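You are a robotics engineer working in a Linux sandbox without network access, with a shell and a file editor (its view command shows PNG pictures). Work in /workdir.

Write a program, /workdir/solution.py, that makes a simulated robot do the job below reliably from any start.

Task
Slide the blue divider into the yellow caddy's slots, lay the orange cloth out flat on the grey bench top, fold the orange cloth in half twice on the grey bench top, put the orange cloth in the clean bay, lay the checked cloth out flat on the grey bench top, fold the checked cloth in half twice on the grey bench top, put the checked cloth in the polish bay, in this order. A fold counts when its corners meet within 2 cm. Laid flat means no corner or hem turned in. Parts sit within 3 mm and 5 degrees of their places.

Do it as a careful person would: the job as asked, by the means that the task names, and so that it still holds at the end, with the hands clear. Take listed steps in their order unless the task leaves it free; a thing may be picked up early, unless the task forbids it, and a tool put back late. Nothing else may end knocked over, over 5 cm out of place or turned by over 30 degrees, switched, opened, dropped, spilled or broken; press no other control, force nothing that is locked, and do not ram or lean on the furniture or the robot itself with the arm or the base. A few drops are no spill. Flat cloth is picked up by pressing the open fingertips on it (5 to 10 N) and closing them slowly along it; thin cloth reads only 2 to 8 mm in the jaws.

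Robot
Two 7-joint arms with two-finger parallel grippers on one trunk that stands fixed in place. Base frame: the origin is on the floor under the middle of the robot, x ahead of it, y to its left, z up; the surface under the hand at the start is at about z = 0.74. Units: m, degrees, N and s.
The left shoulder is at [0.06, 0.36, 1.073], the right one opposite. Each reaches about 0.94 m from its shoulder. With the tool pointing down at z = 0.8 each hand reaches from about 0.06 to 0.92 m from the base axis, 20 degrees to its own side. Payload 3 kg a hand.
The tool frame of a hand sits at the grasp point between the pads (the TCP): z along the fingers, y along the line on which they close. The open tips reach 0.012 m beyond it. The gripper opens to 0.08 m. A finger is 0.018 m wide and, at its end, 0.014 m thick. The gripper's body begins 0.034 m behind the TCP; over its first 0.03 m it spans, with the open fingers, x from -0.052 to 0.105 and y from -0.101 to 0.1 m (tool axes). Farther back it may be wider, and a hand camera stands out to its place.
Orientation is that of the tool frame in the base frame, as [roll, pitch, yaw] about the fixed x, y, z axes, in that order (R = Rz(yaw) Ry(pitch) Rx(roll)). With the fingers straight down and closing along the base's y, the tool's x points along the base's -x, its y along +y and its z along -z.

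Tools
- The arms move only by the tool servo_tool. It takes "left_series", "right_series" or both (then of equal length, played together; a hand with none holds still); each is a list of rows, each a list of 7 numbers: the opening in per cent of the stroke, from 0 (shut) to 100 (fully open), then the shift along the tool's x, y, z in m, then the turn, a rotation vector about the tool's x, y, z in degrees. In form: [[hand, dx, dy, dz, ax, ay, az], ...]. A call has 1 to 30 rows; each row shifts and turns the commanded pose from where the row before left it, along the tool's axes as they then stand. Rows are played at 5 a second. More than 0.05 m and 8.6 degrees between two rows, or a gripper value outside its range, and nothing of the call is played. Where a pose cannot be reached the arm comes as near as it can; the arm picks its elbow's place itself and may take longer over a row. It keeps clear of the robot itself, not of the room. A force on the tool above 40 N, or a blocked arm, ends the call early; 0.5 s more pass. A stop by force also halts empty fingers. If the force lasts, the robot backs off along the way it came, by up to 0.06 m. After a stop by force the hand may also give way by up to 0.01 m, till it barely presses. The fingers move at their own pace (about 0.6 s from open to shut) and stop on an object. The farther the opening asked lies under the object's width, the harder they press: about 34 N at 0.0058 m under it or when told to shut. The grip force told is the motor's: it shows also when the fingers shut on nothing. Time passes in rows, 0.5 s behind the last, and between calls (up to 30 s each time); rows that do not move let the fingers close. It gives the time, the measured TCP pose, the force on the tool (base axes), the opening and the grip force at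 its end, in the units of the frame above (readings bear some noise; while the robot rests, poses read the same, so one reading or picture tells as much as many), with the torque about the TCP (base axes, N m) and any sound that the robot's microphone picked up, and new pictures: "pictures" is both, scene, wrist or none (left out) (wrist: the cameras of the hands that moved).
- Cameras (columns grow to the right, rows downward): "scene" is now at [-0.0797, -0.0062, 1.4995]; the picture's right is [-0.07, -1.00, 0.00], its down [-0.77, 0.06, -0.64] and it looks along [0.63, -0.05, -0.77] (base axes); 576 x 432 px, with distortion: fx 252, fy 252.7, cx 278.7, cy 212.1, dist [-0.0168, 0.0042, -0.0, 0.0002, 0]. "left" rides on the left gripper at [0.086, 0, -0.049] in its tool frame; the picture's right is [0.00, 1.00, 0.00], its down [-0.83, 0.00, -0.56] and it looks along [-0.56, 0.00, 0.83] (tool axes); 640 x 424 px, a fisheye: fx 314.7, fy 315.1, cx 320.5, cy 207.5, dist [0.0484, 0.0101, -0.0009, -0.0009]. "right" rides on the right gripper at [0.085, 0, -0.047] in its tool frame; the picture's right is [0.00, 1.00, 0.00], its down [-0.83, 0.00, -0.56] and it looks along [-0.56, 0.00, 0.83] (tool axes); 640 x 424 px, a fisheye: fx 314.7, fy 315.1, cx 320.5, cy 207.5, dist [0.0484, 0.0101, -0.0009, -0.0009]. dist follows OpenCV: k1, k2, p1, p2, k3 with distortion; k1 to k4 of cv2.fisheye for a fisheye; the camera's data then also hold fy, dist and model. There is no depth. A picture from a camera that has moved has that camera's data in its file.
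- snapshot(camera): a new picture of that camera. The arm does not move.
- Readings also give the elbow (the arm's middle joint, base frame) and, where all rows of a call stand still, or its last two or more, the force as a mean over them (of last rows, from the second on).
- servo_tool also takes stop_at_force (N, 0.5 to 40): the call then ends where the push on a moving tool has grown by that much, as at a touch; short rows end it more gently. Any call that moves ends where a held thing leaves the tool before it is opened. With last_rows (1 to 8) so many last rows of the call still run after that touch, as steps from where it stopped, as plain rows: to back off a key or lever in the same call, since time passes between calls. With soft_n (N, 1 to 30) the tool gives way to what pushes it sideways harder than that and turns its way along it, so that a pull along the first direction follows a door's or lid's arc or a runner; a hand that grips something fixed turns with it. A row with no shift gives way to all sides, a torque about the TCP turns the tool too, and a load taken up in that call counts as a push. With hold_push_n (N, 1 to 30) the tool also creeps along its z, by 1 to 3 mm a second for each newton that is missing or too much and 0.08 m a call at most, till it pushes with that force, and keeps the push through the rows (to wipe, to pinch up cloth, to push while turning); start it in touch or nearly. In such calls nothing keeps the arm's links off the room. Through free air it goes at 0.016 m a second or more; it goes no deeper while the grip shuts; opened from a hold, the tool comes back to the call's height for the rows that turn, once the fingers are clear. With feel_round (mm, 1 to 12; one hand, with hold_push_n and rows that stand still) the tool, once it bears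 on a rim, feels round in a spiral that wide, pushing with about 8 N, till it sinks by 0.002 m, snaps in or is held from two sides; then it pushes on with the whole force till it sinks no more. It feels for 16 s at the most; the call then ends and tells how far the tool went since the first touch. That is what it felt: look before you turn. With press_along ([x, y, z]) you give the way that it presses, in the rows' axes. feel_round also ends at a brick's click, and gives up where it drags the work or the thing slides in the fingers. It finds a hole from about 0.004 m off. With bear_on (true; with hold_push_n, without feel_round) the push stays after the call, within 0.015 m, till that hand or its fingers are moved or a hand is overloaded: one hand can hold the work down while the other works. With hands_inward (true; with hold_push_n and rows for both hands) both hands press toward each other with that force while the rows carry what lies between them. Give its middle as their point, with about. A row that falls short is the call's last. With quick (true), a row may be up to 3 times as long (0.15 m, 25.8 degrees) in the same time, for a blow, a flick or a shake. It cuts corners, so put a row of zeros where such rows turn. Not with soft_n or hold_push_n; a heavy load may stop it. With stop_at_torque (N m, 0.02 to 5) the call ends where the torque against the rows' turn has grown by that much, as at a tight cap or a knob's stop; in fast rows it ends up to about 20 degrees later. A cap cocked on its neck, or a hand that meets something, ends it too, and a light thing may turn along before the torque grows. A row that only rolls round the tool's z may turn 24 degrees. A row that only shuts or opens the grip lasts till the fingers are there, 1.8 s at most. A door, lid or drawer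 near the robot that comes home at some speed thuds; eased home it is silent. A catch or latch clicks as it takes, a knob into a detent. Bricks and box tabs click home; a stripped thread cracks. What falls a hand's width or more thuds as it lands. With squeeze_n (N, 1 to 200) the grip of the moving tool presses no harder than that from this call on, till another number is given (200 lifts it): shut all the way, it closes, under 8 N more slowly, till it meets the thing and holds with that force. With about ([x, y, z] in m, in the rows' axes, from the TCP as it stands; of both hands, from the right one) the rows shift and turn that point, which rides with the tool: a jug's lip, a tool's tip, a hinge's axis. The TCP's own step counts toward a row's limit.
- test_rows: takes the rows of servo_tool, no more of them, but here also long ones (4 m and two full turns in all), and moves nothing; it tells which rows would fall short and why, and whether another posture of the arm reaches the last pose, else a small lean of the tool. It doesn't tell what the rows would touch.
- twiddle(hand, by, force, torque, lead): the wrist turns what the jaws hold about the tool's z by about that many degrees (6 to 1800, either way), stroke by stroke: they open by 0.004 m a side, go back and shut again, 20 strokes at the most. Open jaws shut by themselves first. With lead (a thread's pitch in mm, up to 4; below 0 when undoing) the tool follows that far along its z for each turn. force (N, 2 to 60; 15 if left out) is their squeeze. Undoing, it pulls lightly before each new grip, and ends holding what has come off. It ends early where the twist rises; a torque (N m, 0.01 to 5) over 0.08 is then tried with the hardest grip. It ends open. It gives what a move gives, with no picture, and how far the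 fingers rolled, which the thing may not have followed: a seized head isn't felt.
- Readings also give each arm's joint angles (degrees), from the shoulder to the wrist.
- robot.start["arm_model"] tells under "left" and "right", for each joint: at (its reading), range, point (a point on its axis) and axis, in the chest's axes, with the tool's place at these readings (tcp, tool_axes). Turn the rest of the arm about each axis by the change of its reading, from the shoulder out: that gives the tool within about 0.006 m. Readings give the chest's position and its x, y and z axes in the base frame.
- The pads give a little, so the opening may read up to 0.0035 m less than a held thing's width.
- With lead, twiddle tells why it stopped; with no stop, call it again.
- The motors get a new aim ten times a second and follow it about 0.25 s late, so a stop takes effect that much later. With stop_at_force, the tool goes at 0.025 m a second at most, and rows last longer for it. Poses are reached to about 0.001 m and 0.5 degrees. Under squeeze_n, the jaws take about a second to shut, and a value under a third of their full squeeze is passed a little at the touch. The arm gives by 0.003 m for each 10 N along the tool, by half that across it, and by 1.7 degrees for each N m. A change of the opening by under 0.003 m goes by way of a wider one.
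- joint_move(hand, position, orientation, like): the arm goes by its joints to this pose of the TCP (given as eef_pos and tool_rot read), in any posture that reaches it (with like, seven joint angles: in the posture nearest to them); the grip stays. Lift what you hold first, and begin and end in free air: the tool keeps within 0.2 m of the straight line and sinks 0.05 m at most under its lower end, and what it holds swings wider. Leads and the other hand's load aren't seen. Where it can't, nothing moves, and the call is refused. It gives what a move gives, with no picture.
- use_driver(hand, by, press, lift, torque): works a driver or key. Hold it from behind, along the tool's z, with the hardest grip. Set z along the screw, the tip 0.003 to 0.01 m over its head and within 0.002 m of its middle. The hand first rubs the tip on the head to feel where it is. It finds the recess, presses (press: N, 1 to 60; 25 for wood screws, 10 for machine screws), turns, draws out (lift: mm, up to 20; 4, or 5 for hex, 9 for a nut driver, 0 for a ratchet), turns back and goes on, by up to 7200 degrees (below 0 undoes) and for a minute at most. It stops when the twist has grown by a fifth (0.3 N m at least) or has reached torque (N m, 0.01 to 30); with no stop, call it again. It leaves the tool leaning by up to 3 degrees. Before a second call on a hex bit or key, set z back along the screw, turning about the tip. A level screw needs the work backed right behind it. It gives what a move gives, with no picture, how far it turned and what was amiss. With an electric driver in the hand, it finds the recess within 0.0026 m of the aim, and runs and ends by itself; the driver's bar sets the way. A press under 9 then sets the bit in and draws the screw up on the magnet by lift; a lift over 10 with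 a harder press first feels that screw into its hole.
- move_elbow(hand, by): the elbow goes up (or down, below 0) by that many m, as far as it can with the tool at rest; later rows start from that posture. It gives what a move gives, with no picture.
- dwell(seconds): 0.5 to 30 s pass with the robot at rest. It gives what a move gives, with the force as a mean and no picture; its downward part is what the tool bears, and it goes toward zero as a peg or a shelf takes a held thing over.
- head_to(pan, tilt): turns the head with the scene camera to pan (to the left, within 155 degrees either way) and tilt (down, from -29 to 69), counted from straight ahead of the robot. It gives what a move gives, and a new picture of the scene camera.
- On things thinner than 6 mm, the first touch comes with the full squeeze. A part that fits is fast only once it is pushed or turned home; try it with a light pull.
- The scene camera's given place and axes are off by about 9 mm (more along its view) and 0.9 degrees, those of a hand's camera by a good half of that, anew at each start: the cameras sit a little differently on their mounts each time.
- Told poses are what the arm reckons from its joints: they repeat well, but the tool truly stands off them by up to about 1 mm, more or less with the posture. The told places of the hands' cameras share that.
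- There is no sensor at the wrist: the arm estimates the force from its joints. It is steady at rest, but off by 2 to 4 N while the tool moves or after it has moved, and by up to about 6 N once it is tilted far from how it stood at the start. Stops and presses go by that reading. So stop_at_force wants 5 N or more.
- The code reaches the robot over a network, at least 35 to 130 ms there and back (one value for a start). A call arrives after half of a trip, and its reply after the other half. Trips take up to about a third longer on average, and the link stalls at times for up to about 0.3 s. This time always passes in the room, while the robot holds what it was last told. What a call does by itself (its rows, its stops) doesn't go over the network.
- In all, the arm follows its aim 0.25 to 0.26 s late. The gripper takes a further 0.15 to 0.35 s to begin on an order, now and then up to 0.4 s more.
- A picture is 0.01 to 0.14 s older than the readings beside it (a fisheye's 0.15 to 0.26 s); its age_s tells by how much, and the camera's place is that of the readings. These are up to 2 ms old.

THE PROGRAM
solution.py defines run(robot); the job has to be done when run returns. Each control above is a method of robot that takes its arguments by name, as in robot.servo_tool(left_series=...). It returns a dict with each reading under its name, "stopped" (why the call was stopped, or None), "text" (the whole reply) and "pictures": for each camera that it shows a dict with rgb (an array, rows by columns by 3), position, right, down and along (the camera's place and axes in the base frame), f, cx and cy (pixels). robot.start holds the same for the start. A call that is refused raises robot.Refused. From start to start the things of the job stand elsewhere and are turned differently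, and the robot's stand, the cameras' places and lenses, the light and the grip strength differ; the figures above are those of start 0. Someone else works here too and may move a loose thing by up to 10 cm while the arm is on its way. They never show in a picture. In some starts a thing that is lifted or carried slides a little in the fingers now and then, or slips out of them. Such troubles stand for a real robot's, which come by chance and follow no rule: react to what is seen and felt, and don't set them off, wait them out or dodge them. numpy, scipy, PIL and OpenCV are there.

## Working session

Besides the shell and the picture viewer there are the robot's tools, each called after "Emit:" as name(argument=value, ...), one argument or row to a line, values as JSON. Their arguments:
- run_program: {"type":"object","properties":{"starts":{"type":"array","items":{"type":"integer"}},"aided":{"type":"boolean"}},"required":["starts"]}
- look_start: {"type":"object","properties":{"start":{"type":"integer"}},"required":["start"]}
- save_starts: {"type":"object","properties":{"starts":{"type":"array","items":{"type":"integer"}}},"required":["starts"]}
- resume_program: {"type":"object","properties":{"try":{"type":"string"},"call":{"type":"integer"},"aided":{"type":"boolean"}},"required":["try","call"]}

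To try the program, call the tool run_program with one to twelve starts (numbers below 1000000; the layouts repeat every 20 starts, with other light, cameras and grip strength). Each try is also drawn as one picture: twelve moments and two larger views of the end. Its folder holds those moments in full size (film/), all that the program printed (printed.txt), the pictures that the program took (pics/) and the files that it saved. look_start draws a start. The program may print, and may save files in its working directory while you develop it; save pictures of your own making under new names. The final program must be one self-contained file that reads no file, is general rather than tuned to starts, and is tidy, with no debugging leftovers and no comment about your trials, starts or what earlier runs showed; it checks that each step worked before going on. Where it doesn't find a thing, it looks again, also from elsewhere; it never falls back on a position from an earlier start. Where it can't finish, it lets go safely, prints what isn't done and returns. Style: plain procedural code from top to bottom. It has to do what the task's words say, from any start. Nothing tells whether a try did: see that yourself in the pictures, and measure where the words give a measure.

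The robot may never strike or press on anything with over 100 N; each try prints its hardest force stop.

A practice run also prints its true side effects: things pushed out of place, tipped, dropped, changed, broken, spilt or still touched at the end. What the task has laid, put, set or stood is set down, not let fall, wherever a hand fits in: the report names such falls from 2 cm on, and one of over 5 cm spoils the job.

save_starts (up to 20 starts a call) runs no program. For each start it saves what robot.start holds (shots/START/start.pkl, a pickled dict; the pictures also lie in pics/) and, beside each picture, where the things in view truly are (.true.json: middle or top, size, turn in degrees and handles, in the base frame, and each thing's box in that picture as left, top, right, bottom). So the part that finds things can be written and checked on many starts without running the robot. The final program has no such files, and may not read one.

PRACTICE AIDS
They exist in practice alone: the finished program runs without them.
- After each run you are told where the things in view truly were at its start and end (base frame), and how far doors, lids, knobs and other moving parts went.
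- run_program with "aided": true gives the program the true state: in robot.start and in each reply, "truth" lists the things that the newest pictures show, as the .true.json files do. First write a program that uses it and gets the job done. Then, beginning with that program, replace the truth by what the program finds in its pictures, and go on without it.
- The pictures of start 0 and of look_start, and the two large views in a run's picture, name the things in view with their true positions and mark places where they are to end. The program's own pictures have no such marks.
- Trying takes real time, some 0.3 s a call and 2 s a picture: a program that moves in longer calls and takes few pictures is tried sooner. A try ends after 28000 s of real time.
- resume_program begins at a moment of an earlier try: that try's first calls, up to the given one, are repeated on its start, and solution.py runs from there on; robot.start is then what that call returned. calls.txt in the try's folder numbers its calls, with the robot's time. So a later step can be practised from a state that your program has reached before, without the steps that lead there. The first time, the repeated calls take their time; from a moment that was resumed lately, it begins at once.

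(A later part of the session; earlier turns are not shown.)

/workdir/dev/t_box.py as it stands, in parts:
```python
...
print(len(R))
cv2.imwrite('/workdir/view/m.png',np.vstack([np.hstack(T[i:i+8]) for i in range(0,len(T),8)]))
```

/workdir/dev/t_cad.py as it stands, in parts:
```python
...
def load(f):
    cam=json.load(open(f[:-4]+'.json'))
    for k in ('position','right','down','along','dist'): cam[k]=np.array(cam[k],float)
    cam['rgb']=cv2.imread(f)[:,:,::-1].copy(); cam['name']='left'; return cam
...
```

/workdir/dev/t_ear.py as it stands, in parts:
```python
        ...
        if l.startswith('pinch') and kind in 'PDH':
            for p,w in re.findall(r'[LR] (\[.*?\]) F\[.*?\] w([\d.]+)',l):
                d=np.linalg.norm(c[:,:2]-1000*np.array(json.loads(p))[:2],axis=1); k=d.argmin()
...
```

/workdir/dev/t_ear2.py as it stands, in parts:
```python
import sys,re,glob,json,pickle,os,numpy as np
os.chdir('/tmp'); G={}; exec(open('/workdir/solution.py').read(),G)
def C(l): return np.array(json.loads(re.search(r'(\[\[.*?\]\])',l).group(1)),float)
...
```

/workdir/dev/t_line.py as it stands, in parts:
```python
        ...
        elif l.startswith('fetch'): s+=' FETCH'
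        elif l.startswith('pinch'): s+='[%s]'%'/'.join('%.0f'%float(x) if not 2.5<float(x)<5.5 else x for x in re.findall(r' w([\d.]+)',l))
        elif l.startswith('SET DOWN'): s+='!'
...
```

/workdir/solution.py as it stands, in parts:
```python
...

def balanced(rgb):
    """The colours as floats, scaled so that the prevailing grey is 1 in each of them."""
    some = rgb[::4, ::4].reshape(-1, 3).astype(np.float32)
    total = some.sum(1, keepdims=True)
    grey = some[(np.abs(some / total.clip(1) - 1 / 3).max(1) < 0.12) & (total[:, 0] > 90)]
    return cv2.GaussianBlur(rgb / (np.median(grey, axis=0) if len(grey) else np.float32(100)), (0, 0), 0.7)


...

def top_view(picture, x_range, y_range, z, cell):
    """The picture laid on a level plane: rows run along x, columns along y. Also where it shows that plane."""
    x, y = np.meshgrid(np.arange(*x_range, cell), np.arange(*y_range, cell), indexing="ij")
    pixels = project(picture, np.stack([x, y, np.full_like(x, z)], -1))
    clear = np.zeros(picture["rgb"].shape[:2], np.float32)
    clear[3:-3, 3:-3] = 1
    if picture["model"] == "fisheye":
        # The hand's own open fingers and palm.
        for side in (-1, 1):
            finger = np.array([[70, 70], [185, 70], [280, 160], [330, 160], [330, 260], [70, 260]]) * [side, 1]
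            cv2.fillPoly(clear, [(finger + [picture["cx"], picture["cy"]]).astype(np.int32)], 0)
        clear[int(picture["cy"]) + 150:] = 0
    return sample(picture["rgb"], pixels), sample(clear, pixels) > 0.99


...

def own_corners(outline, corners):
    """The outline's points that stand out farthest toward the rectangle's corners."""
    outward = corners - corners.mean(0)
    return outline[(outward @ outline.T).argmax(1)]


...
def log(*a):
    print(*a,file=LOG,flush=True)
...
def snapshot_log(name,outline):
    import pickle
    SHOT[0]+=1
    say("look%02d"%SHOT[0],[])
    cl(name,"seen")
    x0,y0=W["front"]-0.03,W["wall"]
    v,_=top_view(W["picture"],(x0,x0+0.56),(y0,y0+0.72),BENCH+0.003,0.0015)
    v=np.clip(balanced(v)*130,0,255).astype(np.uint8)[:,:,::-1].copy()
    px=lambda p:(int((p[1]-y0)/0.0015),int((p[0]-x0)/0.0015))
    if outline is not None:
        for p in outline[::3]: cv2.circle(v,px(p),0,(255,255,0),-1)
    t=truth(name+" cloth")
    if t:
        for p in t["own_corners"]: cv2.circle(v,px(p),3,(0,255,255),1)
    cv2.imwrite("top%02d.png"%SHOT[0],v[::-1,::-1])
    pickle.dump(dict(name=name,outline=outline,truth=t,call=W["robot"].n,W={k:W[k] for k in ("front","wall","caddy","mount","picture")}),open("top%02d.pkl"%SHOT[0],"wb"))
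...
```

```bash
cd /workdir && cat > dev/t_first.py <<'EOF'
import sys,re,glob,json,pickle,os,numpy as np,cv2
os.chdir('/tmp'); G={}; exec(open('/workdir/solution.py').read(),G)
T=[]
for a in sys.argv[2:]:
    st,k=a.split(':'); d=pickle.load(open('/workdir/runs/%s_start%s/top%02d.pkl'%(sys.argv[1],st,int(k)),'rb'))
    G['W'].update(d['W']); o=d['outline']; c=(o.min(0)+o.max(0))/2; cell=0.0008
    x0,y0=c-0.14
    v,_=G['top_view'](d['W']['picture'],(x0,x0+0.28),(y0,y0+0.28),0.743,cell)
    v=np.clip(G['balanced'](v)*130,0,255).astype(np.uint8)[:,:,::-1].copy()
    px=lambda p:(int((p[1]-y0)/cell),int((p[0]-x0)/cell))
    for p in o: cv2.circle(v,px(p),0,(255,255,0),-1)
    for p in d['truth']['own_corners']: cv2.circle(v,px(p),3,(0,255,255),1)
    L=open('/workdir/runs/%s_start%s/log.txt'%(sys.argv[1],st)).read().split('\n')
    i=[j for j,l in enumerate(L) if l.startswith('look%02d'%int(k))][0]
    t=[l for l in L[i:] if l.startswith('touch')][0]; pl=[l for l in L[i:] if l.startswith('pinch')][0]
    P=[np.array(json.loads(p))[:2] for p in re.findall(r'[LR] (\[.*?\]) F',t)]
    if len(P)==2:
        u=(P[1]-P[0])/np.linalg.norm(P[1]-P[0]); n=np.array([-u[1],u[0]])
        for p in P:
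            for s in (-1,1):
                cv2.polylines(v,[np.array([px(p+s*n*a+u*b) for a,b in ((0.02,-0.009),(0.034,-0.009),(0.034,0.009),(0.02,0.009))])],True,(0,0,255),1)
            cv2.circle(v,px(p),2,(0,0,255),-1)
    v=v[::-1,::-1][:350,:350].copy(); v=cv2.resize(v,(350,350))
    cv2.putText(v,'%s/%s '%(st,k)+'/'.join(re.findall(r' w([\d.]+)',pl)),(5,20),0,0.6,(255,255,255),2); T.append(v)
while len(T)%4: T.append(T[0]*0)
cv2.imwrite('/workdir/view/m.png',np.vstack([np.hstack(T[i:i+4]) for i in range(0,len(T),4)]))
EOF
python3 dev/t_first.py 069 148:12 149:10 151:11 152:12 153:10 155:23 156:18 157:12 158:10 148:3 152:3 156:3
```

```text
(no output)
```

View /workdir/view/m.png

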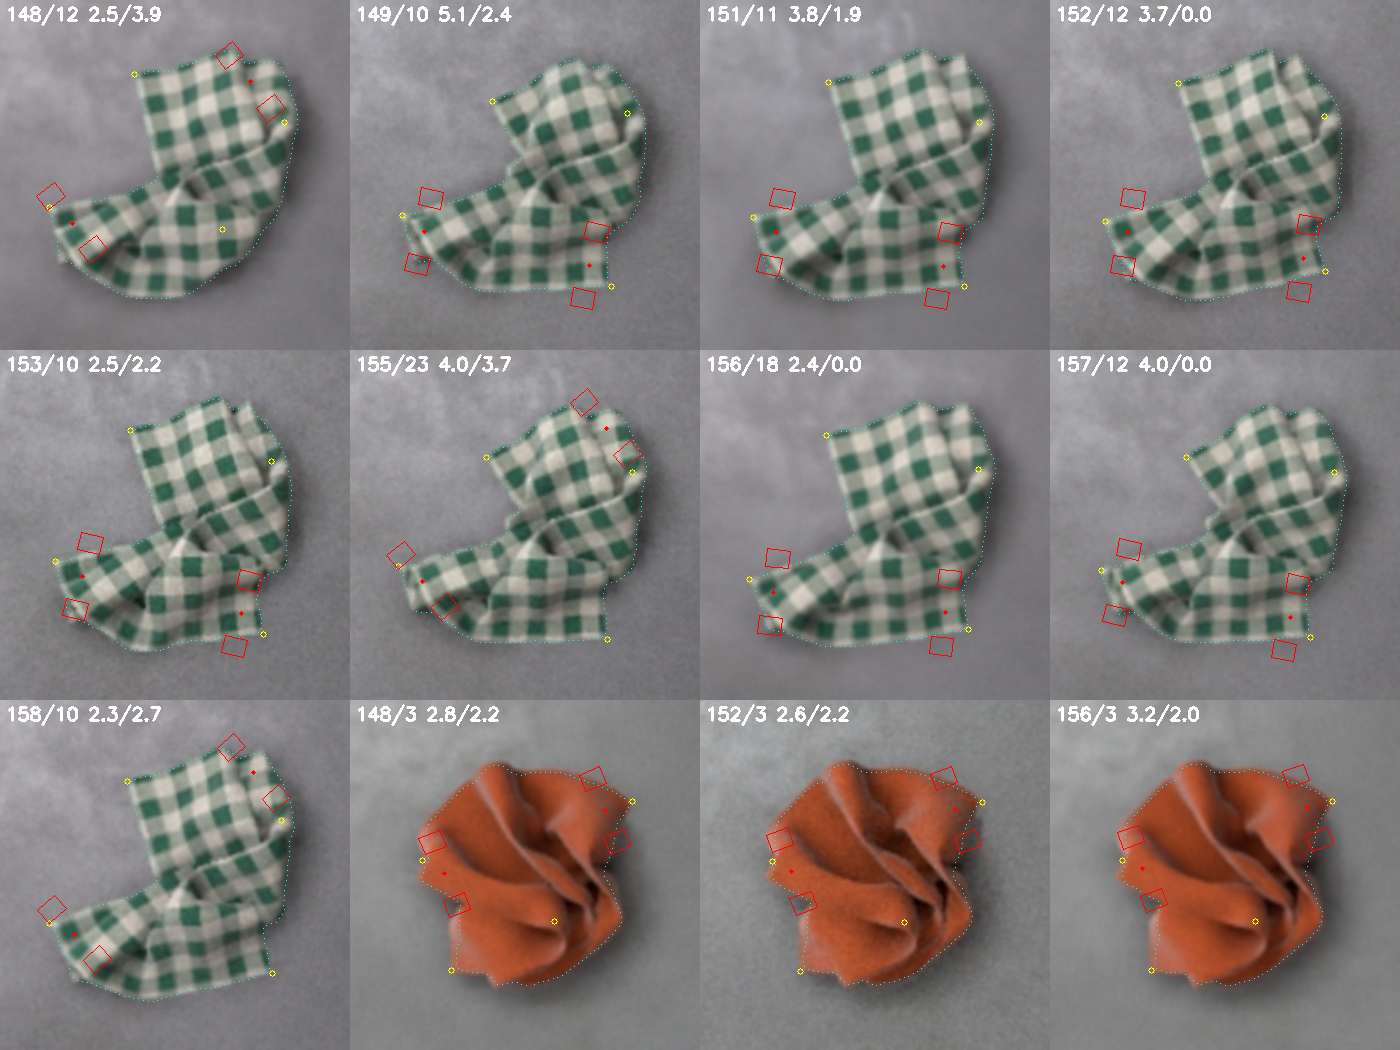

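```bash
cd /workdir && python3 - <<'EOF'
import re
def funcs(p):
    s=open(p).read(); out={}
    for m in re.finditer(r'^def (\w+)\(.*?(?=^def |^# ---|\Z)',s,re.S|re.M): out[m.group(1)]='\n'.join(l for l in m.group(0).rstrip().split('\n') if '#DEV' not in l)
    return out
a=funcs('runs/062_start124/solution.py'); b=funcs('solution.py')
for k in ('spot_near','stretch','lay_away','lay_toward','lay_afresh','open_out','lies_flat','lift_flat','gather','pinch','draw_in','fold_first','smooth','lay_flat','crease_holds'):
    if k in a and a[k]!=b.get(k): print(a[k],'\n')
    else: print('==',k, 'same' if k in a else 'absent')
print([k for k in a if k not in b])
EOF
python3 dev/t_ear.py 062 | cut -c1-260
```

```text
== spot_near same
def stretch(holds, opening, most):
    """Pinches the cloth with both hands, lifts it and draws it taut, at most this wide. Gives the gap between the hands."""
    if not pinch(holds, opening):
        return None
    if hoist(poses(HANDS), 0.08) and carry(gap_of(holds), [(0.58, lane(), 0.27)], step=0.035):
        end = max(lane() - max(gap_of(holds), most), W["wall"] + 0.13)
        move({"right": above([0.58, end], 0.27, 90)}, step=0.004, stop_at_force=6)
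        if held(HANDS):
            return lane() - pose("right")[1] - 0.004
    set_down(HANDS)
    return None 

def lay_away(name, gap):
    """Lays the held cloth down away from the robot. Gives the direction in which it trails."""
    W["seen"][name] = np.array([0.58, lane() - gap / 2])
    return np.array([-1.0, 0.0]) if draw_in(gap, 0.25, [(0.63, lane(), 0.03), (0.69, lane(), 0.01)]) else None 

== lay_toward same
def lay_afresh(name, a, b, depth, hidden=0.0):
    """Takes the cloth this far inside its edge from a to b and lays it down again. False if that is out of reach.

    So much of the hem may be hidden, turned in at that edge.
    """
    along = unit(b - a)
    inward = depth * toward(bearing(along) - 90)
    holds = pair_holds(a + 0.018 * along + inward, b - 0.018 * along + inward)
    gap = stretch(holds, 0.046, CLOTH - 0.03) if holds else None
    if gap:
        lay_toward(name, gap, depth + hidden)
    return holds is not None 

== open_out absent
def lies_flat(outline, leeway):
    """The cloth's corners, if it lies as a whole square with no corner or hem turned in."""
    corners, blunt, stray = measure(outline, np.full(2, CLOTH))
    whole = area_of(outline) > 0.95 * CLOTH ** 2 and np.abs(sides_of(corners) - CLOTH).max() < 0.008 + leeway
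    return corners if whole and max(blunt, stray) < 0.0075 + leeway else None 

def lift_flat(holds):
    """Pinches the flat cloth into a ridge and lifts it by that. True if both hands have it."""
    opening = 0.043 + W["chance"].uniform(-0.001, 0.001)
    if not pinch(holds, opening):
        return False
    if not clean_ridge(HANDS, opening, 0.0015, 0.0055):
        return False
    if hoist(poses(HANDS), CLOTH / 2):
        return True
    set_down(HANDS)
    return False 

== gather same
def pinch(holds, opening, press=PRESS, pinned=(0.0, 0.0), level=0.0):
    """Presses the open fingertips on the cloth and closes them. True if each hand has some."""
    if not touch(holds, opening, level):
        return False
    gather(poses(holds), opening, press, pinned)
    if held(holds):
        return True
    let_go(holds)
    return False 

== draw_in same
== fold_first same
def smooth(name, outline, tips, doubt):
    """Lays the nearly open cloth down afresh by its best hem, or first turns that hem within reach. False if no hem will do.

    A wide flap opens as it trails from the near hem; a narrow one only where the cloth is held, so then the far hem is taken.
    """
    lack, narrow = CLOTH - sides_of(tips), area_of(outline) > 0.9 * CLOTH ** 2
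    cost = (lack - 0.008).clip(0) + ([0, 0.012, 0.014, 0.012] if narrow else [0.003, 0.009, 0, 0.009]) + doubt * W["chance"].normal(0, 0.02, 4)
    for k in [k for k in np.argsort(cost) if abs(lack[k]) < 0.045]:
        a, b = tips[k], tips[(k + 1) % 4]
        if lay_afresh(name, a, b, 0.033, 0.0 if k else np.clip(lack[1::2].mean(), 0, 0.04)):
            return True
        centre, goal = centre_of(outline), np.array([0.58, lane() - 0.12])
        holds = pair_holds(centre + 0.105 * toward(-64), centre - 0.105 * toward(-64))
        if holds:
            slide(holds, goal - centre, -np.clip(wrap(bearing(b - a) + 95, 80, 180), 0, 85))
            W["seen"][name] = goal
            return True
    return False 

def lay_flat(name, trail):
    """Spreads the cloth until it lies flat where both hands can fold it. Gives its corners."""
    best, stalled, astray = 0.0, 0, 0
    while W["now"]["clock"] < PATIENCE and astray < 9:
        outline = look_at(name)
        if outline is None or centre_of(outline)[1] > W["caddy"][1] - 0.13:
            astray += 1
            if astray % 3 == 2:
                shed("right", "left")
                shed("left", "right")
            else:
                fetch(name)
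            continue
        share, tips = area_of(outline) / CLOTH ** 2, own_corners(outline, rectangle_around(outline, np.full(2, CLOTH)))
        if draw_back(name, outline, tips):
            continue
        corners = lies_flat(outline, 0.0005 * min(stalled, 4)) if share > 0.9 else None
        if corners is not None and crease_holds(corners):
            return corners
        stalled = 0 if share > best + 0.03 else stalled + 1
        best = max(best, share)
        if share > 0.72 and stalled % 5 < 4 and smooth(name, outline, tips, 0.12 * min(stalled, 4)):
            trail = None
            continue
        holds = best_holds(outline, trail, 0.2 * min(stalled, 4)) if stalled < 4 or share > 0.72 else None
        if holds:
            gap = stretch(holds, PINCH, 0.35)
            trail = lay_away(name, gap) if gap else None
        else:
            tips = sorted(tips_of(outline, trail), key=lambda tip: -tip[1] + 0.3 * W["chance"].normal())
            trail, best, stalled = draw_out(name, outline, [tip for tip, _ in tips]), 0.0, 0
    return None 

== crease_holds same
['best_holds']
124 ora p1@25 p2@21 [. . . .] <11>
124 che d3@27 p1@23 h3@13 h0@19 p2@23 p1@22 [. . . .] p2@16 p1@14 [. . 11 .] d2@24 p1@20 [. 16 . .]
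125 ora p2@28 p1@21 [. 19 . .] h2@25 h1@22 [. . . .] <12>
125 che d2@12 p2@9 p0@22 p2@18 p3@10 p1@11 p0@22 [. . . .] <17> d3@25 p3@10 p0@20 p2@9 p0@26 p3@13 p0@26
126 ora p2@24 p1@18 [. 15 . .] [. . . .] [. . . .] <6>
126 che d1@13 p3@5 p0@20 p2@30 p1@14 p1@12 p0@22 [. . . .] <4> <4>
127 ora p1@22 p0@23 p1@20 [. . . .] [. . . .] <4> <5> <5>
127 che p0@20 p0@29 p1@10 p3@29 p1@20 p3@19 p2@18
128 ora p2@28 p1@25 p2@20 p2@23 p0@28 p3@22 p2@27 p3@21 h0@30 h1@15 h1@28 [. . . 13] [. . . .] h0@21 h1@13 [. . . 14] [. . . .] <16> d3@2
128 che 
129 ora p3@21 p1@25 p0@24 [. . . .] h1@13 h0@19 [. . . .] [. . . .] [. . . .] <15> d1@22 p1@30 p1@28 d0@23 p1@18 p0@7 h1@17 h0@29 p3@28 [. 14 . .] [. . . .] <5>
129 che 
130 ora p1@25 p2@24 p3@21 [. . . .] <6>
130 che d3@26 p3@8 [. . . .] [. . . .] <9> d3@29 p0@23 p3@18 p0@29 [. . . .] <7> <7> d1@27
131 ora p1@22 p2@22 p3@22 [. . . .] h2@23 h3@16 [. . . .] <6> d3@28 p3@26 p1@23 p0@15 [. . . .] <8> d2@28 p2@23 p1@16 p2@23 p3@9 p3@25 p1@26 p2@25 [. . 14 .]
131 che 
132 ora p1@24 p0@22 [. . . .] <8>
132 che d2@29 p1@22 p3@25 p3@30 p0@19 p1@18 p2@28 p0@27 p0@30 h0@18 p2@18 p1@18
133 ora p1@20 p2@24 p3@22 [. . . .] [. . . .] <4>
133 che p0@17 p2@20 [. . 24 .] [. . 26 .] h2@27 [. . . .] <4> d2@19 p1@23 [. . 12 .] [. . 11 .] [. . . .] <4>
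134 ora p2@28 p3@29 [. . . .] [. . . .] <5>
134 che [. . . .] [. . . .] <4> d3@27 p3@8 p3@17 d1@25
135 ora p1@26 p2@25 p3@23 [. . . 12] h2@24 h3@16 [. . . .] <5>
135 che p1@14 p0@24 p1@13 p1@20 p1@21 p1@24 p3@24 p0@24 [. . . 24] h3@12 h0@19 d2@30 p2@21 p2@23
```

```bash
cd /workdir && cat > dev/t_ear3.py <<'EOF'
import sys,re,glob,json,pickle,os,numpy as np
os.chdir('/tmp'); G={}; exec(open('/workdir/solution.py').read(),G)
def C(l): return np.array(json.loads(re.search(r'(\[\[.*?\]\])',l).group(1)),float)
rows=[]
for run in sys.argv[1].split(','):
 for f in sorted(glob.glob('/workdir/runs/%s_start*/log.txt'%run)):
    L=open(f).read().split('\n'); st=re.search(r'start(\d+)',f).group(1)
    hist={n:{k:[] for k in range(4)} for n in ('ora','che')}; dmg={n:{k:[] for k in range(4)} for n in ('ora','che')}; done=set(); kind='C'
    for i,l in enumerate(L):
        if l.startswith('look'): look=l[4:6]
        if l.strip().startswith('seen'): c=C(l); nm=l.split()[1]
        if l.startswith('pair'): kind='P'
        if l.startswith('draw'): kind='D'
        if l.startswith('try hem'): kind='H'
        if l.startswith('FOLD_'): kind='F'
        if l.startswith('touch'): tl=l
        if l.startswith('pinch') and kind in 'PDH' and nm not in done:
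            P=[np.array(json.loads(p))[:2] for p in re.findall(r'[LR] (\[.*?\]) F',tl)]; w=re.findall(r' w([\d.]+)',l)
            o=pickle.load(open(f[:-7]+'top%s.pkl'%look,'rb'))['outline']
            for p,ww in zip(P,w):
                d=np.linalg.norm(c[:,:2]-1000*p,axis=1); k=d.argmin()
                if d[k]<31 and not dmg[nm][k]:
                    if len(P)==2:
                        u=(P[1]-P[0])/np.linalg.norm(P[1]-P[0]); n=np.array([-u[1],u[0]])
                        dep=sorted(int(1000*G['depth_in'](o,[p+s*n*0.02+u*b for b in (-0.009,0,0.009)]).max()) for s in (-1,1))
                        v=(c[k,:2]/1000-p); ang=int(abs(G['wrap'](G['bearing'](v)-G['bearing'](u),0,180)))
                    else: dep=None; ang=None
                    hist[nm][k].append('%s@%.0f w%s dep%s a%s'%(kind,d[k],ww,dep,ang))
        if 'flat?' in l and nm not in done:
            d=pickle.load(open(f[:-7]+'top%s.pkl'%look,'rb'))
            q,_,_=G['measure'](d['outline'],np.full(2,0.274))
            off=np.linalg.norm(c[:,None,:2]-1000*q[None],axis=2).min(1)
            for k in range(4): dmg[nm][k].append(int(np.hypot(off[k],c[k,2]-741)))
        if l.startswith('FOLDED') and nm not in done:
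            done.add(nm); D=np.linalg.norm(c[:,None]-c[None],axis=2)+1e3*np.eye(4)
            for k in range(4): dmg[nm][k].append('F%d'%D[k].min())
    for n in hist:
        for k in (1,3):
            if dmg[n][k] and len(hist[n][k])<=2:
                m=max(int(str(x).lstrip('F')) for x in dmg[n][k][:4]+dmg[n][k][-1:])
                rows.append((len(hist[n][k]),m,'%s %s %s c%d'%(run,st,n,k),hist[n][k],dmg[n][k][:4]+dmg[n][k][4:][-1:]))
for r in sorted(rows): print(r[2],' | '.join(r[3]),r[4])
EOF
python3 dev/t_ear3.py 062,067,068,069
```

```text
067 145 ora c1  [1, 'F2']
068 208 che c1  [2]
069 148 che c1  [0, 'F2']
069 152 ora c1  [2, 2, 'F1']
069 155 che c1  [2, 'F2']
062 134 ora c1  [2, 3, 'F3']
067 136 che c1  [1, 2, 'F3']
068 205 che c3  [1, 'F3']
069 150 che c3  [2, 3, 'F3']
069 157 ora c1  [1, 3, 'F2']
062 126 ora c3  [4, 2, 1, 'F3']
062 133 che c3  [4, 4, 1, 'F2']
067 143 ora c1  [3, 4, 'F1']
067 144 ora c1  [4, 2, 'F2']
067 147 ora c1  [2, 4, 'F1']
068 202 che c3  [3, 'F4']
068 205 che c1  [4, 'F2']
069 149 che c1  [2, 'F4']
069 149 ora c1  [1, 'F4']
069 150 ora c1  [3, 'F4']
069 151 ora c1  [3, 'F4']
069 158 ora c1  [4, 'F3']
069 159 ora c1  [3, 'F4']
062 127 ora c3  [1, 5, 'F2']
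067 138 ora c1  [3, 1, 5, 3, 'F3']
067 140 ora c1  [1, 5, 'F2']
069 148 ora c1  [3, 5, 'F5']
069 153 ora c1  [3, 'F5']
069 154 ora c1  [2, 'F5']
062 133 che c1  [6, 6, 3, 'F4']
067 141 ora c1  [2, 6, 'F2']
067 146 che c3  [6, 4, 'F2']
069 155 ora c1  [3, 'F6']
062 130 che c1  [7, 7, 'F7']
062 134 che c1  [3, 7, 'F4']
069 151 che c1  [4, 1, 2, 4, 'F7']
062 132 ora c3  [4, 'F8']
062 124 ora c3  [3, 'F11']
062 125 ora c3  [1, 4, 'F12']
069 156 ora c1  [2, 12, 1, 'F4']
067 146 ora c1  [3, 1, 16, 3, 'F4']
069 158 che c1  [5, 16, 16, 16, 'F3']
069 157 che c1  [6, 'F17']
068 206 che c1 H@26 w2.3 dep[11, 21] a10 [1]
062 124 ora c1 P@24 w4.4 dep[-2, 29] a61 [1, 'F2']
068 207 che c1 P@12 w4.4 dep[-2, 25] a75 [2]
062 133 ora c1 P@20 w2.0 dep[0, 13] a19 [2, 3, 'F1']
068 209 che c3 P@24 w2.7 dep[-3, 24] a38 [3, 'F3']
068 211 che c1 P@13 w4.8 dep[-3, 24] a80 [3, 2, 'F3']
069 149 ora c3 P@22 w3.5 dep[4, 7] a13 [3, 'F3']
069 158 ora c3 P@29 w2.1 dep[8, 15] a20 [3, 'F3']
069 159 ora c3 P@22 w2.5 dep[5, 8] a10 [3, 'F2']
062 132 ora c1 P@23 w8.4 dep[-4, 28] a66 [3, 'F4']
062 134 ora c3 P@29 w2.4 dep[2, 20] a0 [4, 4, 'F4']
067 136 ora c1 P@25 w2.4 dep[-4, 23] a45 [4, 'F4']
067 140 ora c3 P@22 w2.4 dep[5, 7] a12 [4, 2, 'F3']
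067 144 ora c3 P@22 w2.6 dep[5, 7] a10 [4, 1, 'F3']
067 147 ora c3 P@22 w2.4 dep[5, 8] a12 [4, 2, 'F4']
068 200 che c3 P@22 w7.0 dep[0, 17] a23 [2, 4, 'F3']
068 209 che c1 H@14 w2.1 dep[19, 19] a25 [2, 'F4']
069 149 che c3 P@24 w2.4 dep[0, 19] a33 [4, 'F2']
069 153 che c3 P@24 w2.2 dep[1, 17] a29 [1, 4, 'F1']
069 153 ora c3 P@23 w2.5 dep[6, 7] a6 [4, 'F2']
069 154 ora c3 P@20 w2.0 dep[5, 7] a14 [4, 'F2']
069 157 ora c3 P@22 w2.2 dep[6, 7] a8 [4, 1, 'F3']
062 130 ora c1 P@24 w1.9 dep[4, 17] a9 [1, 'F5']
062 134 che c3 P@30 w3.9 dep[10, 34] a64 [5, 5, 'F3']
062 135 ora c1 P@26 w9.9 dep[3, 17] a25 [5, 2, 'F5']
067 136 che c3 P@21 w4.3 dep[-5, 29] a58 [5, 2, 'F4']
067 143 ora c3 P@21 w2.3 dep[5, 7] a6 [5, 3, 'F4']
067 144 che c3 P@22 w3.6 dep[-2, 27] a73 [3, 4, 3, 5, 'F3']
068 203 che c1 P@11 w3.3 dep[10, 23] a75 [4, 5, 2, 'F4']
068 211 che c3 P@21 w1.8 dep[4, 17] a30 [2, 5, 'F3']
069 151 ora c3 P@22 w2.3 dep[6, 9] a12 [5, 'F2']
069 152 ora c3 P@22 w2.2 dep[6, 7] a4 [5, 1, 'F3']
062 126 che c3 P@4 w3.7 dep[-3, 27] a34 [6, 'F3']
067 145 ora c3 P@24 w2.4 dep[7, 8] a8 [6, 'F2']
069 155 ora c3 P@23 w2.5 dep[6, 8] a10 [6, 'F2']
062 125 che c1 P@11 w2.9 dep[-3, 22] a53 [7, 'F5']
062 131 ora c1 P@22 w1.9 dep[1, 14] a23 [1, 7, 'F2']
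067 141 ora c3 P@27 w2.3 dep[6, 16] a17 [6, 6, 'F7']
067 142 ora c3 P@22 w2.4 dep[6, 9] a3 [4, 7, 4, 'F4']
068 203 che c3 P@21 w2.4 dep[-5, 20] a34 [4, 6, 7, 'F5']
069 150 ora c3 P@29 w2.6 dep[-5, 16] a54 [7, 'F4']
067 141 che c3 D@24 w4.3 depNone aNone [1, 5, 'F8']
068 202 che c1 P@23 w2.4 dep[-2, 17] a20 [8, 'F1']
069 148 ora c3 P@23 w2.2 dep[7, 8] a3 [8, 0, 'F3']
067 137 che c3 H@24 w2.7 dep[15, 29] a23 [6, 'F9']
067 139 ora c1 P@25 w2.4 dep[-3, 23] a39 [10, 2, 'F2']
069 157 che c3 P@23 w0.0 dep[0, 16] a33 [3, 'F11']
062 129 ora c3 P@21 w4.8 dep[-4, 18] a23 [12, 5, 10, 6, 'F4']
067 137 ora c1 P@25 w2.4 dep[-5, 26] a46 [4, 12, 5, 7, 'F3']
067 143 che c1 D@24 w7.9 depNone aNone [12, 3, 'F5']
069 150 che c1 P@22 w2.1 dep[0, 12] a6 [7, 12, 'F12']
069 155 che c3 P@21 w2.2 dep[-1, 17] a27 [9, 'F12']
062 131 ora c3 P@22 w2.2 dep[-4, 22] a35 [13, 3, 'F6']
067 140 che c3 P@23 w2.4 dep[-3, 23] a37 [13, 1, 'F8']
067 147 che c3 P@21 w2.4 dep[-3, 27] a53 [13, 4, 7, 0, 'F7']
062 129 ora c1 P@25 w2.5 dep[-3, 25] a51 [13, 10, 12, 11, 'F14']
067 145 che c3 H@21 w2.4 dep[15, 25] a10 [3, 12, 'F14']
062 126 ora c1 P@19 w2.3 dep[-6, 28] a61 [15, 9, 8, 'F6']
062 133 ora c3 P@22 w2.4 dep[-2, 20] a40 [15, 3, 'F4']
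067 140 che c1 P@18 w2.4 dep[-6, 27] a63 [5, 15, 'F11']
068 200 che c1 P@23 w2.6 dep[-4, 22] a46 [15, 2, 'F3']
069 153 che c1 P@22 w2.5 dep[-4, 24] a53 [15, 2, 'F3']
062 125 che c3 P@9 w5.5 dep[-1, 17] a69 [12, 'F16']
062 130 ora c3 P@21 w2.5 dep[-3, 22] a35 [16, 'F4']
062 135 ora c3 P@23 w2.3 dep[-4, 27] a65 [16, 1, 'F3']
067 142 che c3 P@19 w4.1 dep[-4, 9] a15 [12, 11, 'F16']
067 142 ora c1 P@25 w2.4 dep[-5, 23] a36 [16, 16, 4, 'F14']
069 148 che c3 P@24 w2.5 dep[-1, 22] a30 [16, 'F4']
067 141 che c1 P@20 w2.3 dep[-3, 19] a42 [13, 5, 'F17']
069 158 che c3 P@24 w2.5 dep[-4, 24] a41 [17, 3, 16, 16, 'F13']
067 138 che c1 P@22 w3.7 dep[-5, 10] a43 [18, 'F5']
067 143 che c3 P@22 w2.3 dep[-3, 24] a49 [18, 0, 'F5']
062 125 ora c1 P@21 w2.3 dep[-4, 28] a63 [19, 4, 'F6']
067 138 che c3 P@21 w2.5 dep[6, 24] a88 [13, 'F20']
067 146 ora c3 P@23 w7.0 dep[7, 8] a6 [3, 7, 4, 17, 'F20']
069 159 che c3 P@13 w5.2 dep[5, 8] a18 [21, 24, 24, 19, 17]
062 135 che c3 P@23 w2.8 dep[-2, 22] a60 [32]
067 144 che c1 P@23 w2.6 dep[-3, 27] a79 [32, 6, 24, 5, 'F25']
069 151 che c3 P@23 w1.9 dep[0, 18] a32 [62, 25, 24, 22, 'F20']
067 138 ora c3 P@23 w2.5 dep[7, 8] a8 [5, 6, 91, 4, 'F1']
067 145 che c1 P@22 w1.9 dep[4, 6] a7 | P@25 w2.6 dep[-5, 24] a45 [2, 2, 'F2']
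068 207 che c3 P@23 w1.6 dep[0, 18] a33 | P@27 w2.5 dep[-2, 26] a52 [2]
068 201 che c3 P@22 w0.0 dep[0, 19] a32 | P@23 w2.3 dep[0, 18] a32 [1, 'F3']
062 124 che c3 D@26 w4.8 depNone aNone | H@12 w2.2 dep[12, 23] a54 [5, 5, 3]
062 127 ora c1 P@22 w3.2 dep[-3, 28] a65 | P@20 w3.1 dep[-4, 5] a83 [5, 1, 'F4']
067 139 che c1 P@22 w3.5 dep[-1, 20] a69 | P@27 w2.9 dep[0, 21] a89 [4, 5, 'F7']
068 201 che c1 P@24 w3.1 dep[-2, 23] a45 | P@24 w2.6 dep[-2, 26] a85 [6, 'F7']
062 130 che c3 D@25 w4.4 depNone aNone | P@9 w1.9 dep[-7, 3] a72 [7, 6, 'F8']
067 146 che c1 P@22 w2.4 dep[3, 4] a14 | P@22 w2.6 dep[-4, 20] a36 [8, 0, 'F7']
067 139 ora c3 P@22 w2.0 dep[6, 7] a4 | H@30 w0.0 dep[11, 28] a79 [4, 8, 'F10']
067 142 che c1 D@17 w3.4 depNone aNone | P@30 w3.8 dep[-3, 5] a47 [12, 5, 'F3']
069 152 che c1 P@25 w2.6 dep[-4, 23] a48 | H@27 w11.0 dep[16, 25] a8 [12, 3, 'F6']
067 137 ora c3 P@21 w1.9 dep[4, 8] a9 | H@29 w0.0 dep[17, 33] a83 [12, 14, 12, 1, 'F5']
062 128 ora c3 P@23 w2.6 dep[-3, 24] a16 | P@21 w6.6 dep[-4, 14] a79 [15, 5, 16, 5, 'F16']
067 139 che c3 P@16 w2.6 dep[-2, 13] a17 | P@25 w2.6 dep[-4, 17] a18 [1, 5, 'F17']
062 124 che c1 P@22 w6.3 dep[0, 12] a19 | P@23 w2.2 dep[-4, 24] a46 [3, 1, 20]
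067 137 che c1 D@27 w3.8 depNone aNone | P@20 w2.2 dep[-3, 27] a60 [1, 'F21']
069 159 che c1 P@27 w7.0 dep[-2, 20] a44 | H@15 w4.9 dep[19, 23] a54 [5, 4, 21, 6, 1]
```

```bash
cd /workdir && cat > dev/t_ear4.py <<'EOF'
import sys,re,glob,json,pickle,os,numpy as np
os.chdir('/tmp'); G={}; exec(open('/workdir/solution.py').read(),G)
def C(l): return np.array(json.loads(re.search(r'(\[\[.*?\]\])',l).group(1)),float)
for a in sys.argv[1:]:
    run,st,nm0,k=a.split(':'); k=int(k)
    f='/workdir/runs/%s_start%s/log.txt'%(run,st); L=open(f).read().split('\n'); s=''; n=0; nm=''
    for i,l in enumerate(L):
        if l.startswith('look'): look=l[4:6]
        if l.strip().startswith('seen'):
            c=C(l); nm=l.split()[1]
            if nm==nm0:
                o=pickle.load(open(f[:-7]+'top%s.pkl'%look,'rb'))['outline']
                if o is None: continue
                s+=' %s:(in%d z%d)'%(look,1000*G['depth_in'](o,[c[k,:2]/1000])[0],c[k,2]-740)
        if nm!=nm0: continue
        if l.startswith('pair'): s+=' P'
        if l.startswith('hem '): s+=' H'+l.split()[1]
        if l.startswith('slide'): s+=' S'
        if l.startswith('turn'): s+=' T'
        if l.startswith('shove'): s+=' V'
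        if l.startswith('draw'): s+=' D'
        if l.startswith('touch'):
            d=min(np.linalg.norm(c[k,:2]-1000*np.array(json.loads(p))[:2]) for p in re.findall(r'[LR] (\[.*?\]) F',l))
            if d<45: s+='@%d'%d
        if l.startswith('FOLDED'):
            D=np.linalg.norm(c[:,None]-c[None],axis=2)+1e3*np.eye(4); s+=' F%d'%D[k].min(); break
    print(a,s[-520:],'\n')
EOF
python3 dev/t_ear4.py 069:151:che:3 069:152:che:3 069:158:che:3 069:158:che:1 069:156:ora:3 069:150:che:1 069:157:che:1 069:148:che:3 067:144:che:1 067:141:che:1 067:137:che:1 067:138:che:3 067:142:che:3 067:146:ora:3 067:142:ora:1 067:139:che:3
for r in 067 069; do for f in runs/${r}_start*/log.txt; do grep -oE "t=[0-9]+\([0-9]+\)" $f | tail -1; done | tr '\n' ' '; echo; done
```

```text
069:151:che:3  01:(in-1 z5) V 02:(in-3 z1) 10:(in-3 z1) V 11:(in-3 z1) P@23 12:(in4 z14) T 13:(in4 z16) P@36 H9 14:(in25 z-35) S 15:(in13 z2) H0 16:(in12 z1) S@7 17:(in8 z1) T 18:(in8 z1) H0 19:(in7 z10) S@7 20:(in5 z11)@30 H0 21:(in21 z-85) S 22:(in-4 z1) 23:(in11 z3) F20 

069:152:che:3  01:(in0 z5) V 02:(in-3 z1) 11:(in-4 z1) V 12:(in-2 z1) P@20 13:(in-3 z1) P@32 14:(in1 z8) P 15:(in-3 z1) T 16:(in-4 z1) H0 17:(in-4 z1) P@23 18:(in-3 z1) T 19:(in-5 z1) P@22 20:(in-5 z14) T 21:(in-4 z15) P@21 22:(in5 z1)@21 H0 23:(in6 z-107) S 24:(in4 z-84) S 25:(in1 z17) 26:(in6 z22) F25 

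069:158:che:3  01:(in-2 z5) V 02:(in-3 z1) 09:(in-3 z1) V 10:(in-4 z1) P 11:(in-4 z3) P@24 12:(in-1 z15)@36 H0 13:(in-5 z-75) S 14:(in-3 z1) H0 15:(in2 z14) S@15 16:(in4 z10) T 17:(in4 z10)@34 H0 18:(in13 z-84) S 19:(in-3 z1) H0 20:(in1 z13) S@12 21:(in4 z9)@34 H0 22:(in17 z-77) S 23:(in-2 z1) 24:(in2 z4) F13 

069:158:che:1  01:(in-5 z3) V 02:(in-3 z2) 09:(in-3 z2) V 10:(in-2 z5) P 11:(in-3 z1) P 12:(in-5 z1) H0 13:(in5 z1) S@10 14:(in4 z1)@33 H0 15:(in13 z-84) S 16:(in4 z9) T 17:(in2 z9) H0 18:(in4 z1) S@10 19:(in4 z1)@29 H0 20:(in-15 z-79) S 21:(in0 z9) H0 22:(in-3 z1) S@19 23:(in-3 z1) 24:(in0 z4) F3 

069:156:ora:3  03:(in-4 z1) P@20 04:(in3 z1) H2 05:(in9 z1) S@7 06:(in5 z1) T 07:(in7 z1)@29 H2 08:(in8 z1)@30 H2 09:(in2 z-72) S 10:(in1 z1) H0 11:(in1 z12) S@14 12:(in2 z11)@36 H0 13:(in1 z-79) S 14:(in-1 z1) 15:(in3 z4) F14 

069:150:che:1  01:(in-4 z3) V 02:(in-2 z3) 10:(in-4 z3) V 11:(in-4 z5) P@21 12:(in-6 z1)@42 H0 13:(in-6 z-99) S 14:(in-8 z-76) S 15:(in-13 z-75) S 16:(in-15 z-64) S 17:(in-5 z-47) S 18:(in-3 z12) 19:(in0 z13) F12 

069:157:che:1  01:(in-2 z3) V 02:(in-2 z3) 11:(in-4 z3) V 12:(in-3 z5) P 13:(in-3 z5) P 14:(in-2 z5) P 15:(in33 z1) P H9 16:(in-6 z1) S@24 17:(in-5 z1) 18:(in-5 z1) F17 

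069:148:che:3  01:(in0 z5) V 02:(in33 z1) 11:(in34 z1) V@38 12:(in28 z1) P 13:(in-3 z1) P@24 14:(in-3 z3) H2 15:(in-4 z16) S@22 16:(in4 z11) 17:(in-4 z1) F4 

067:144:che:1  01:(in-5 z3) 02:(in21 z1) 11:(in22 z1) D 12:(in26 z1) P 13:(in-4 z1) T 14:(in-5 z1) P@22 15:(in9 z21) H2 16:(in6 z23) S@18 17:(in4 z24)@36 H0 18:(in24 z10) S 19:(in28 z14)@6 H2 20:(in24 z-109) S 21:(in-2 z1) H0 22:(in3 z19) S@10 23:(in9 z10)@26 H0 24:(in5 z-69) S 25:(in-3 z1) 26:(in13 z3) F25 

067:141:che:1  01:(in-6 z3) 02:(in2 z2) 11:(in2 z2) D 12:(in-9 z13) D 13:(in31 z25) P 14:(in-1 z1) P@20 15:(in-3 z12) T 16:(in-1 z11) H2 17:(in-2 z17) S@21 18:(in-3 z13)@40 H0 19:(in12 z-108) S 20:(in-5 z1) 21:(in-2 z1) F17 

067:137:che:1  01:(in-6 z3) 02:(in26 z1) 55:(in27 z1) D@26 56:(in14 z1) D 57:(in17 z1) P 58:(in13 z1) T 59:(in19 z1) P 60:(in18 z1) T 61:(in29 z1) P 62:(in27 z1) T 63:(in38 z1) D 64:(in-2 z1) P@20 65:(in0 z2) T 66:(in-2 z1) H0 67:(in-4 z14) S@20 68:(in7 z9) P 69:(in-1 z1)@39 H2 70:(in9 z-65) S 71:(in-3 z1) 72:(in-3 z1) F21 

067:138:che:3  01:(in-2 z5) 02:(in-1 z1) 30:(in-2 z1) D@35 31:(in7 z21) P 32:(in0 z16) P 33:(in0 z17) P@21 34:(in0 z16)@36 H2 35:(in-19 z-56) S 36:(in0 z14) 37:(in3 z19) F20 

067:142:che:3  01:(in0 z5) 02:(in-3 z1) 40:(in-3 z1) D@34 41:(in-3 z1) D 42:(in22 z1) D 43:(in52 z20) D 44:(in0 z6) T 45:(in-1 z9) P 46:(in0 z15) T 47:(in-3 z14) P@19 48:(in0 z21) H2 49:(in-2 z19) S@24 50:(in-3 z12)@40 H0 51:(in-1 z-66) S 52:(in0 z11) 53:(in-1 z13) F16 

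067:146:ora:3  03:(in-3 z1) P@22 04:(in-3 z1) H2 05:(in-4 z1) S@23 06:(in-6 z1)@43 H0 07:(in6 z3) S 08:(in6 z3)@19 H2 09:(in0 z5) P 10:(in-3 z7) H0 11:(in-4 z1) S@23 12:(in-4 z1) P@23 13:(in-3 z4)@40 H0 14:(in8 z3) S 15:(in8 z3) H0 16:(in-4 z1)@41 H0 17:(in6 z3)@24 H2 18:(in2 z3) S 19:(in0 z3) P 20:(in-1 z17)@37 H2 21:(in-7 z-48) S 22:(in5 z11) H0 23:(in6 z1) S@6 24:(in6 z1)@31 H0 25:(in22 z11)@3 H2 26:(in-15 z-65) S 27:(in6 z10) 28:(in12 z12) F20 

067:142:ora:1  03:(in-5 z1) P 04:(in-5 z1) P@24 05:(in-5 z16) H2 06:(in-4 z16) S@25 07:(in3 z10)@32 H0 08:(in2 z-66) S 09:(in-4 z1) 10:(in2 z3) F14 

067:139:che:3  01:(in-3 z5) 02:(in-3 z1) 15:(in0 z1) D@32 16:(in16 z20) P@35 17:(in0 z7) P@15 18:(in-4 z12) T 19:(in-2 z12) P 20:(in-3 z1) P@24 21:(in-7 z8) T 22:(in-5 z5)@37 H2 23:(in0 z-61) S 24:(in-4 z1) H0 25:(in-1 z11) S@20 26:(in-3 z6) 27:(in-3 z1) F17 

t=765(3551) t=2018(7428) t=1136(5167) t=2009(7814) t=663(3010) t=1436(6164) t=2013(7921) t=2029(7413) t=927(3934) t=1280(5438) t=1862(6546) t=2004(7090) 
t=605(1774) t=703(1736) t=1400(4588) t=802(2208) t=842(2575) t=533(1525) t=668(1990) t=882(2634) t=862(2165) t=1501(4939) t=1081(3218) t=1415(3798) 
```

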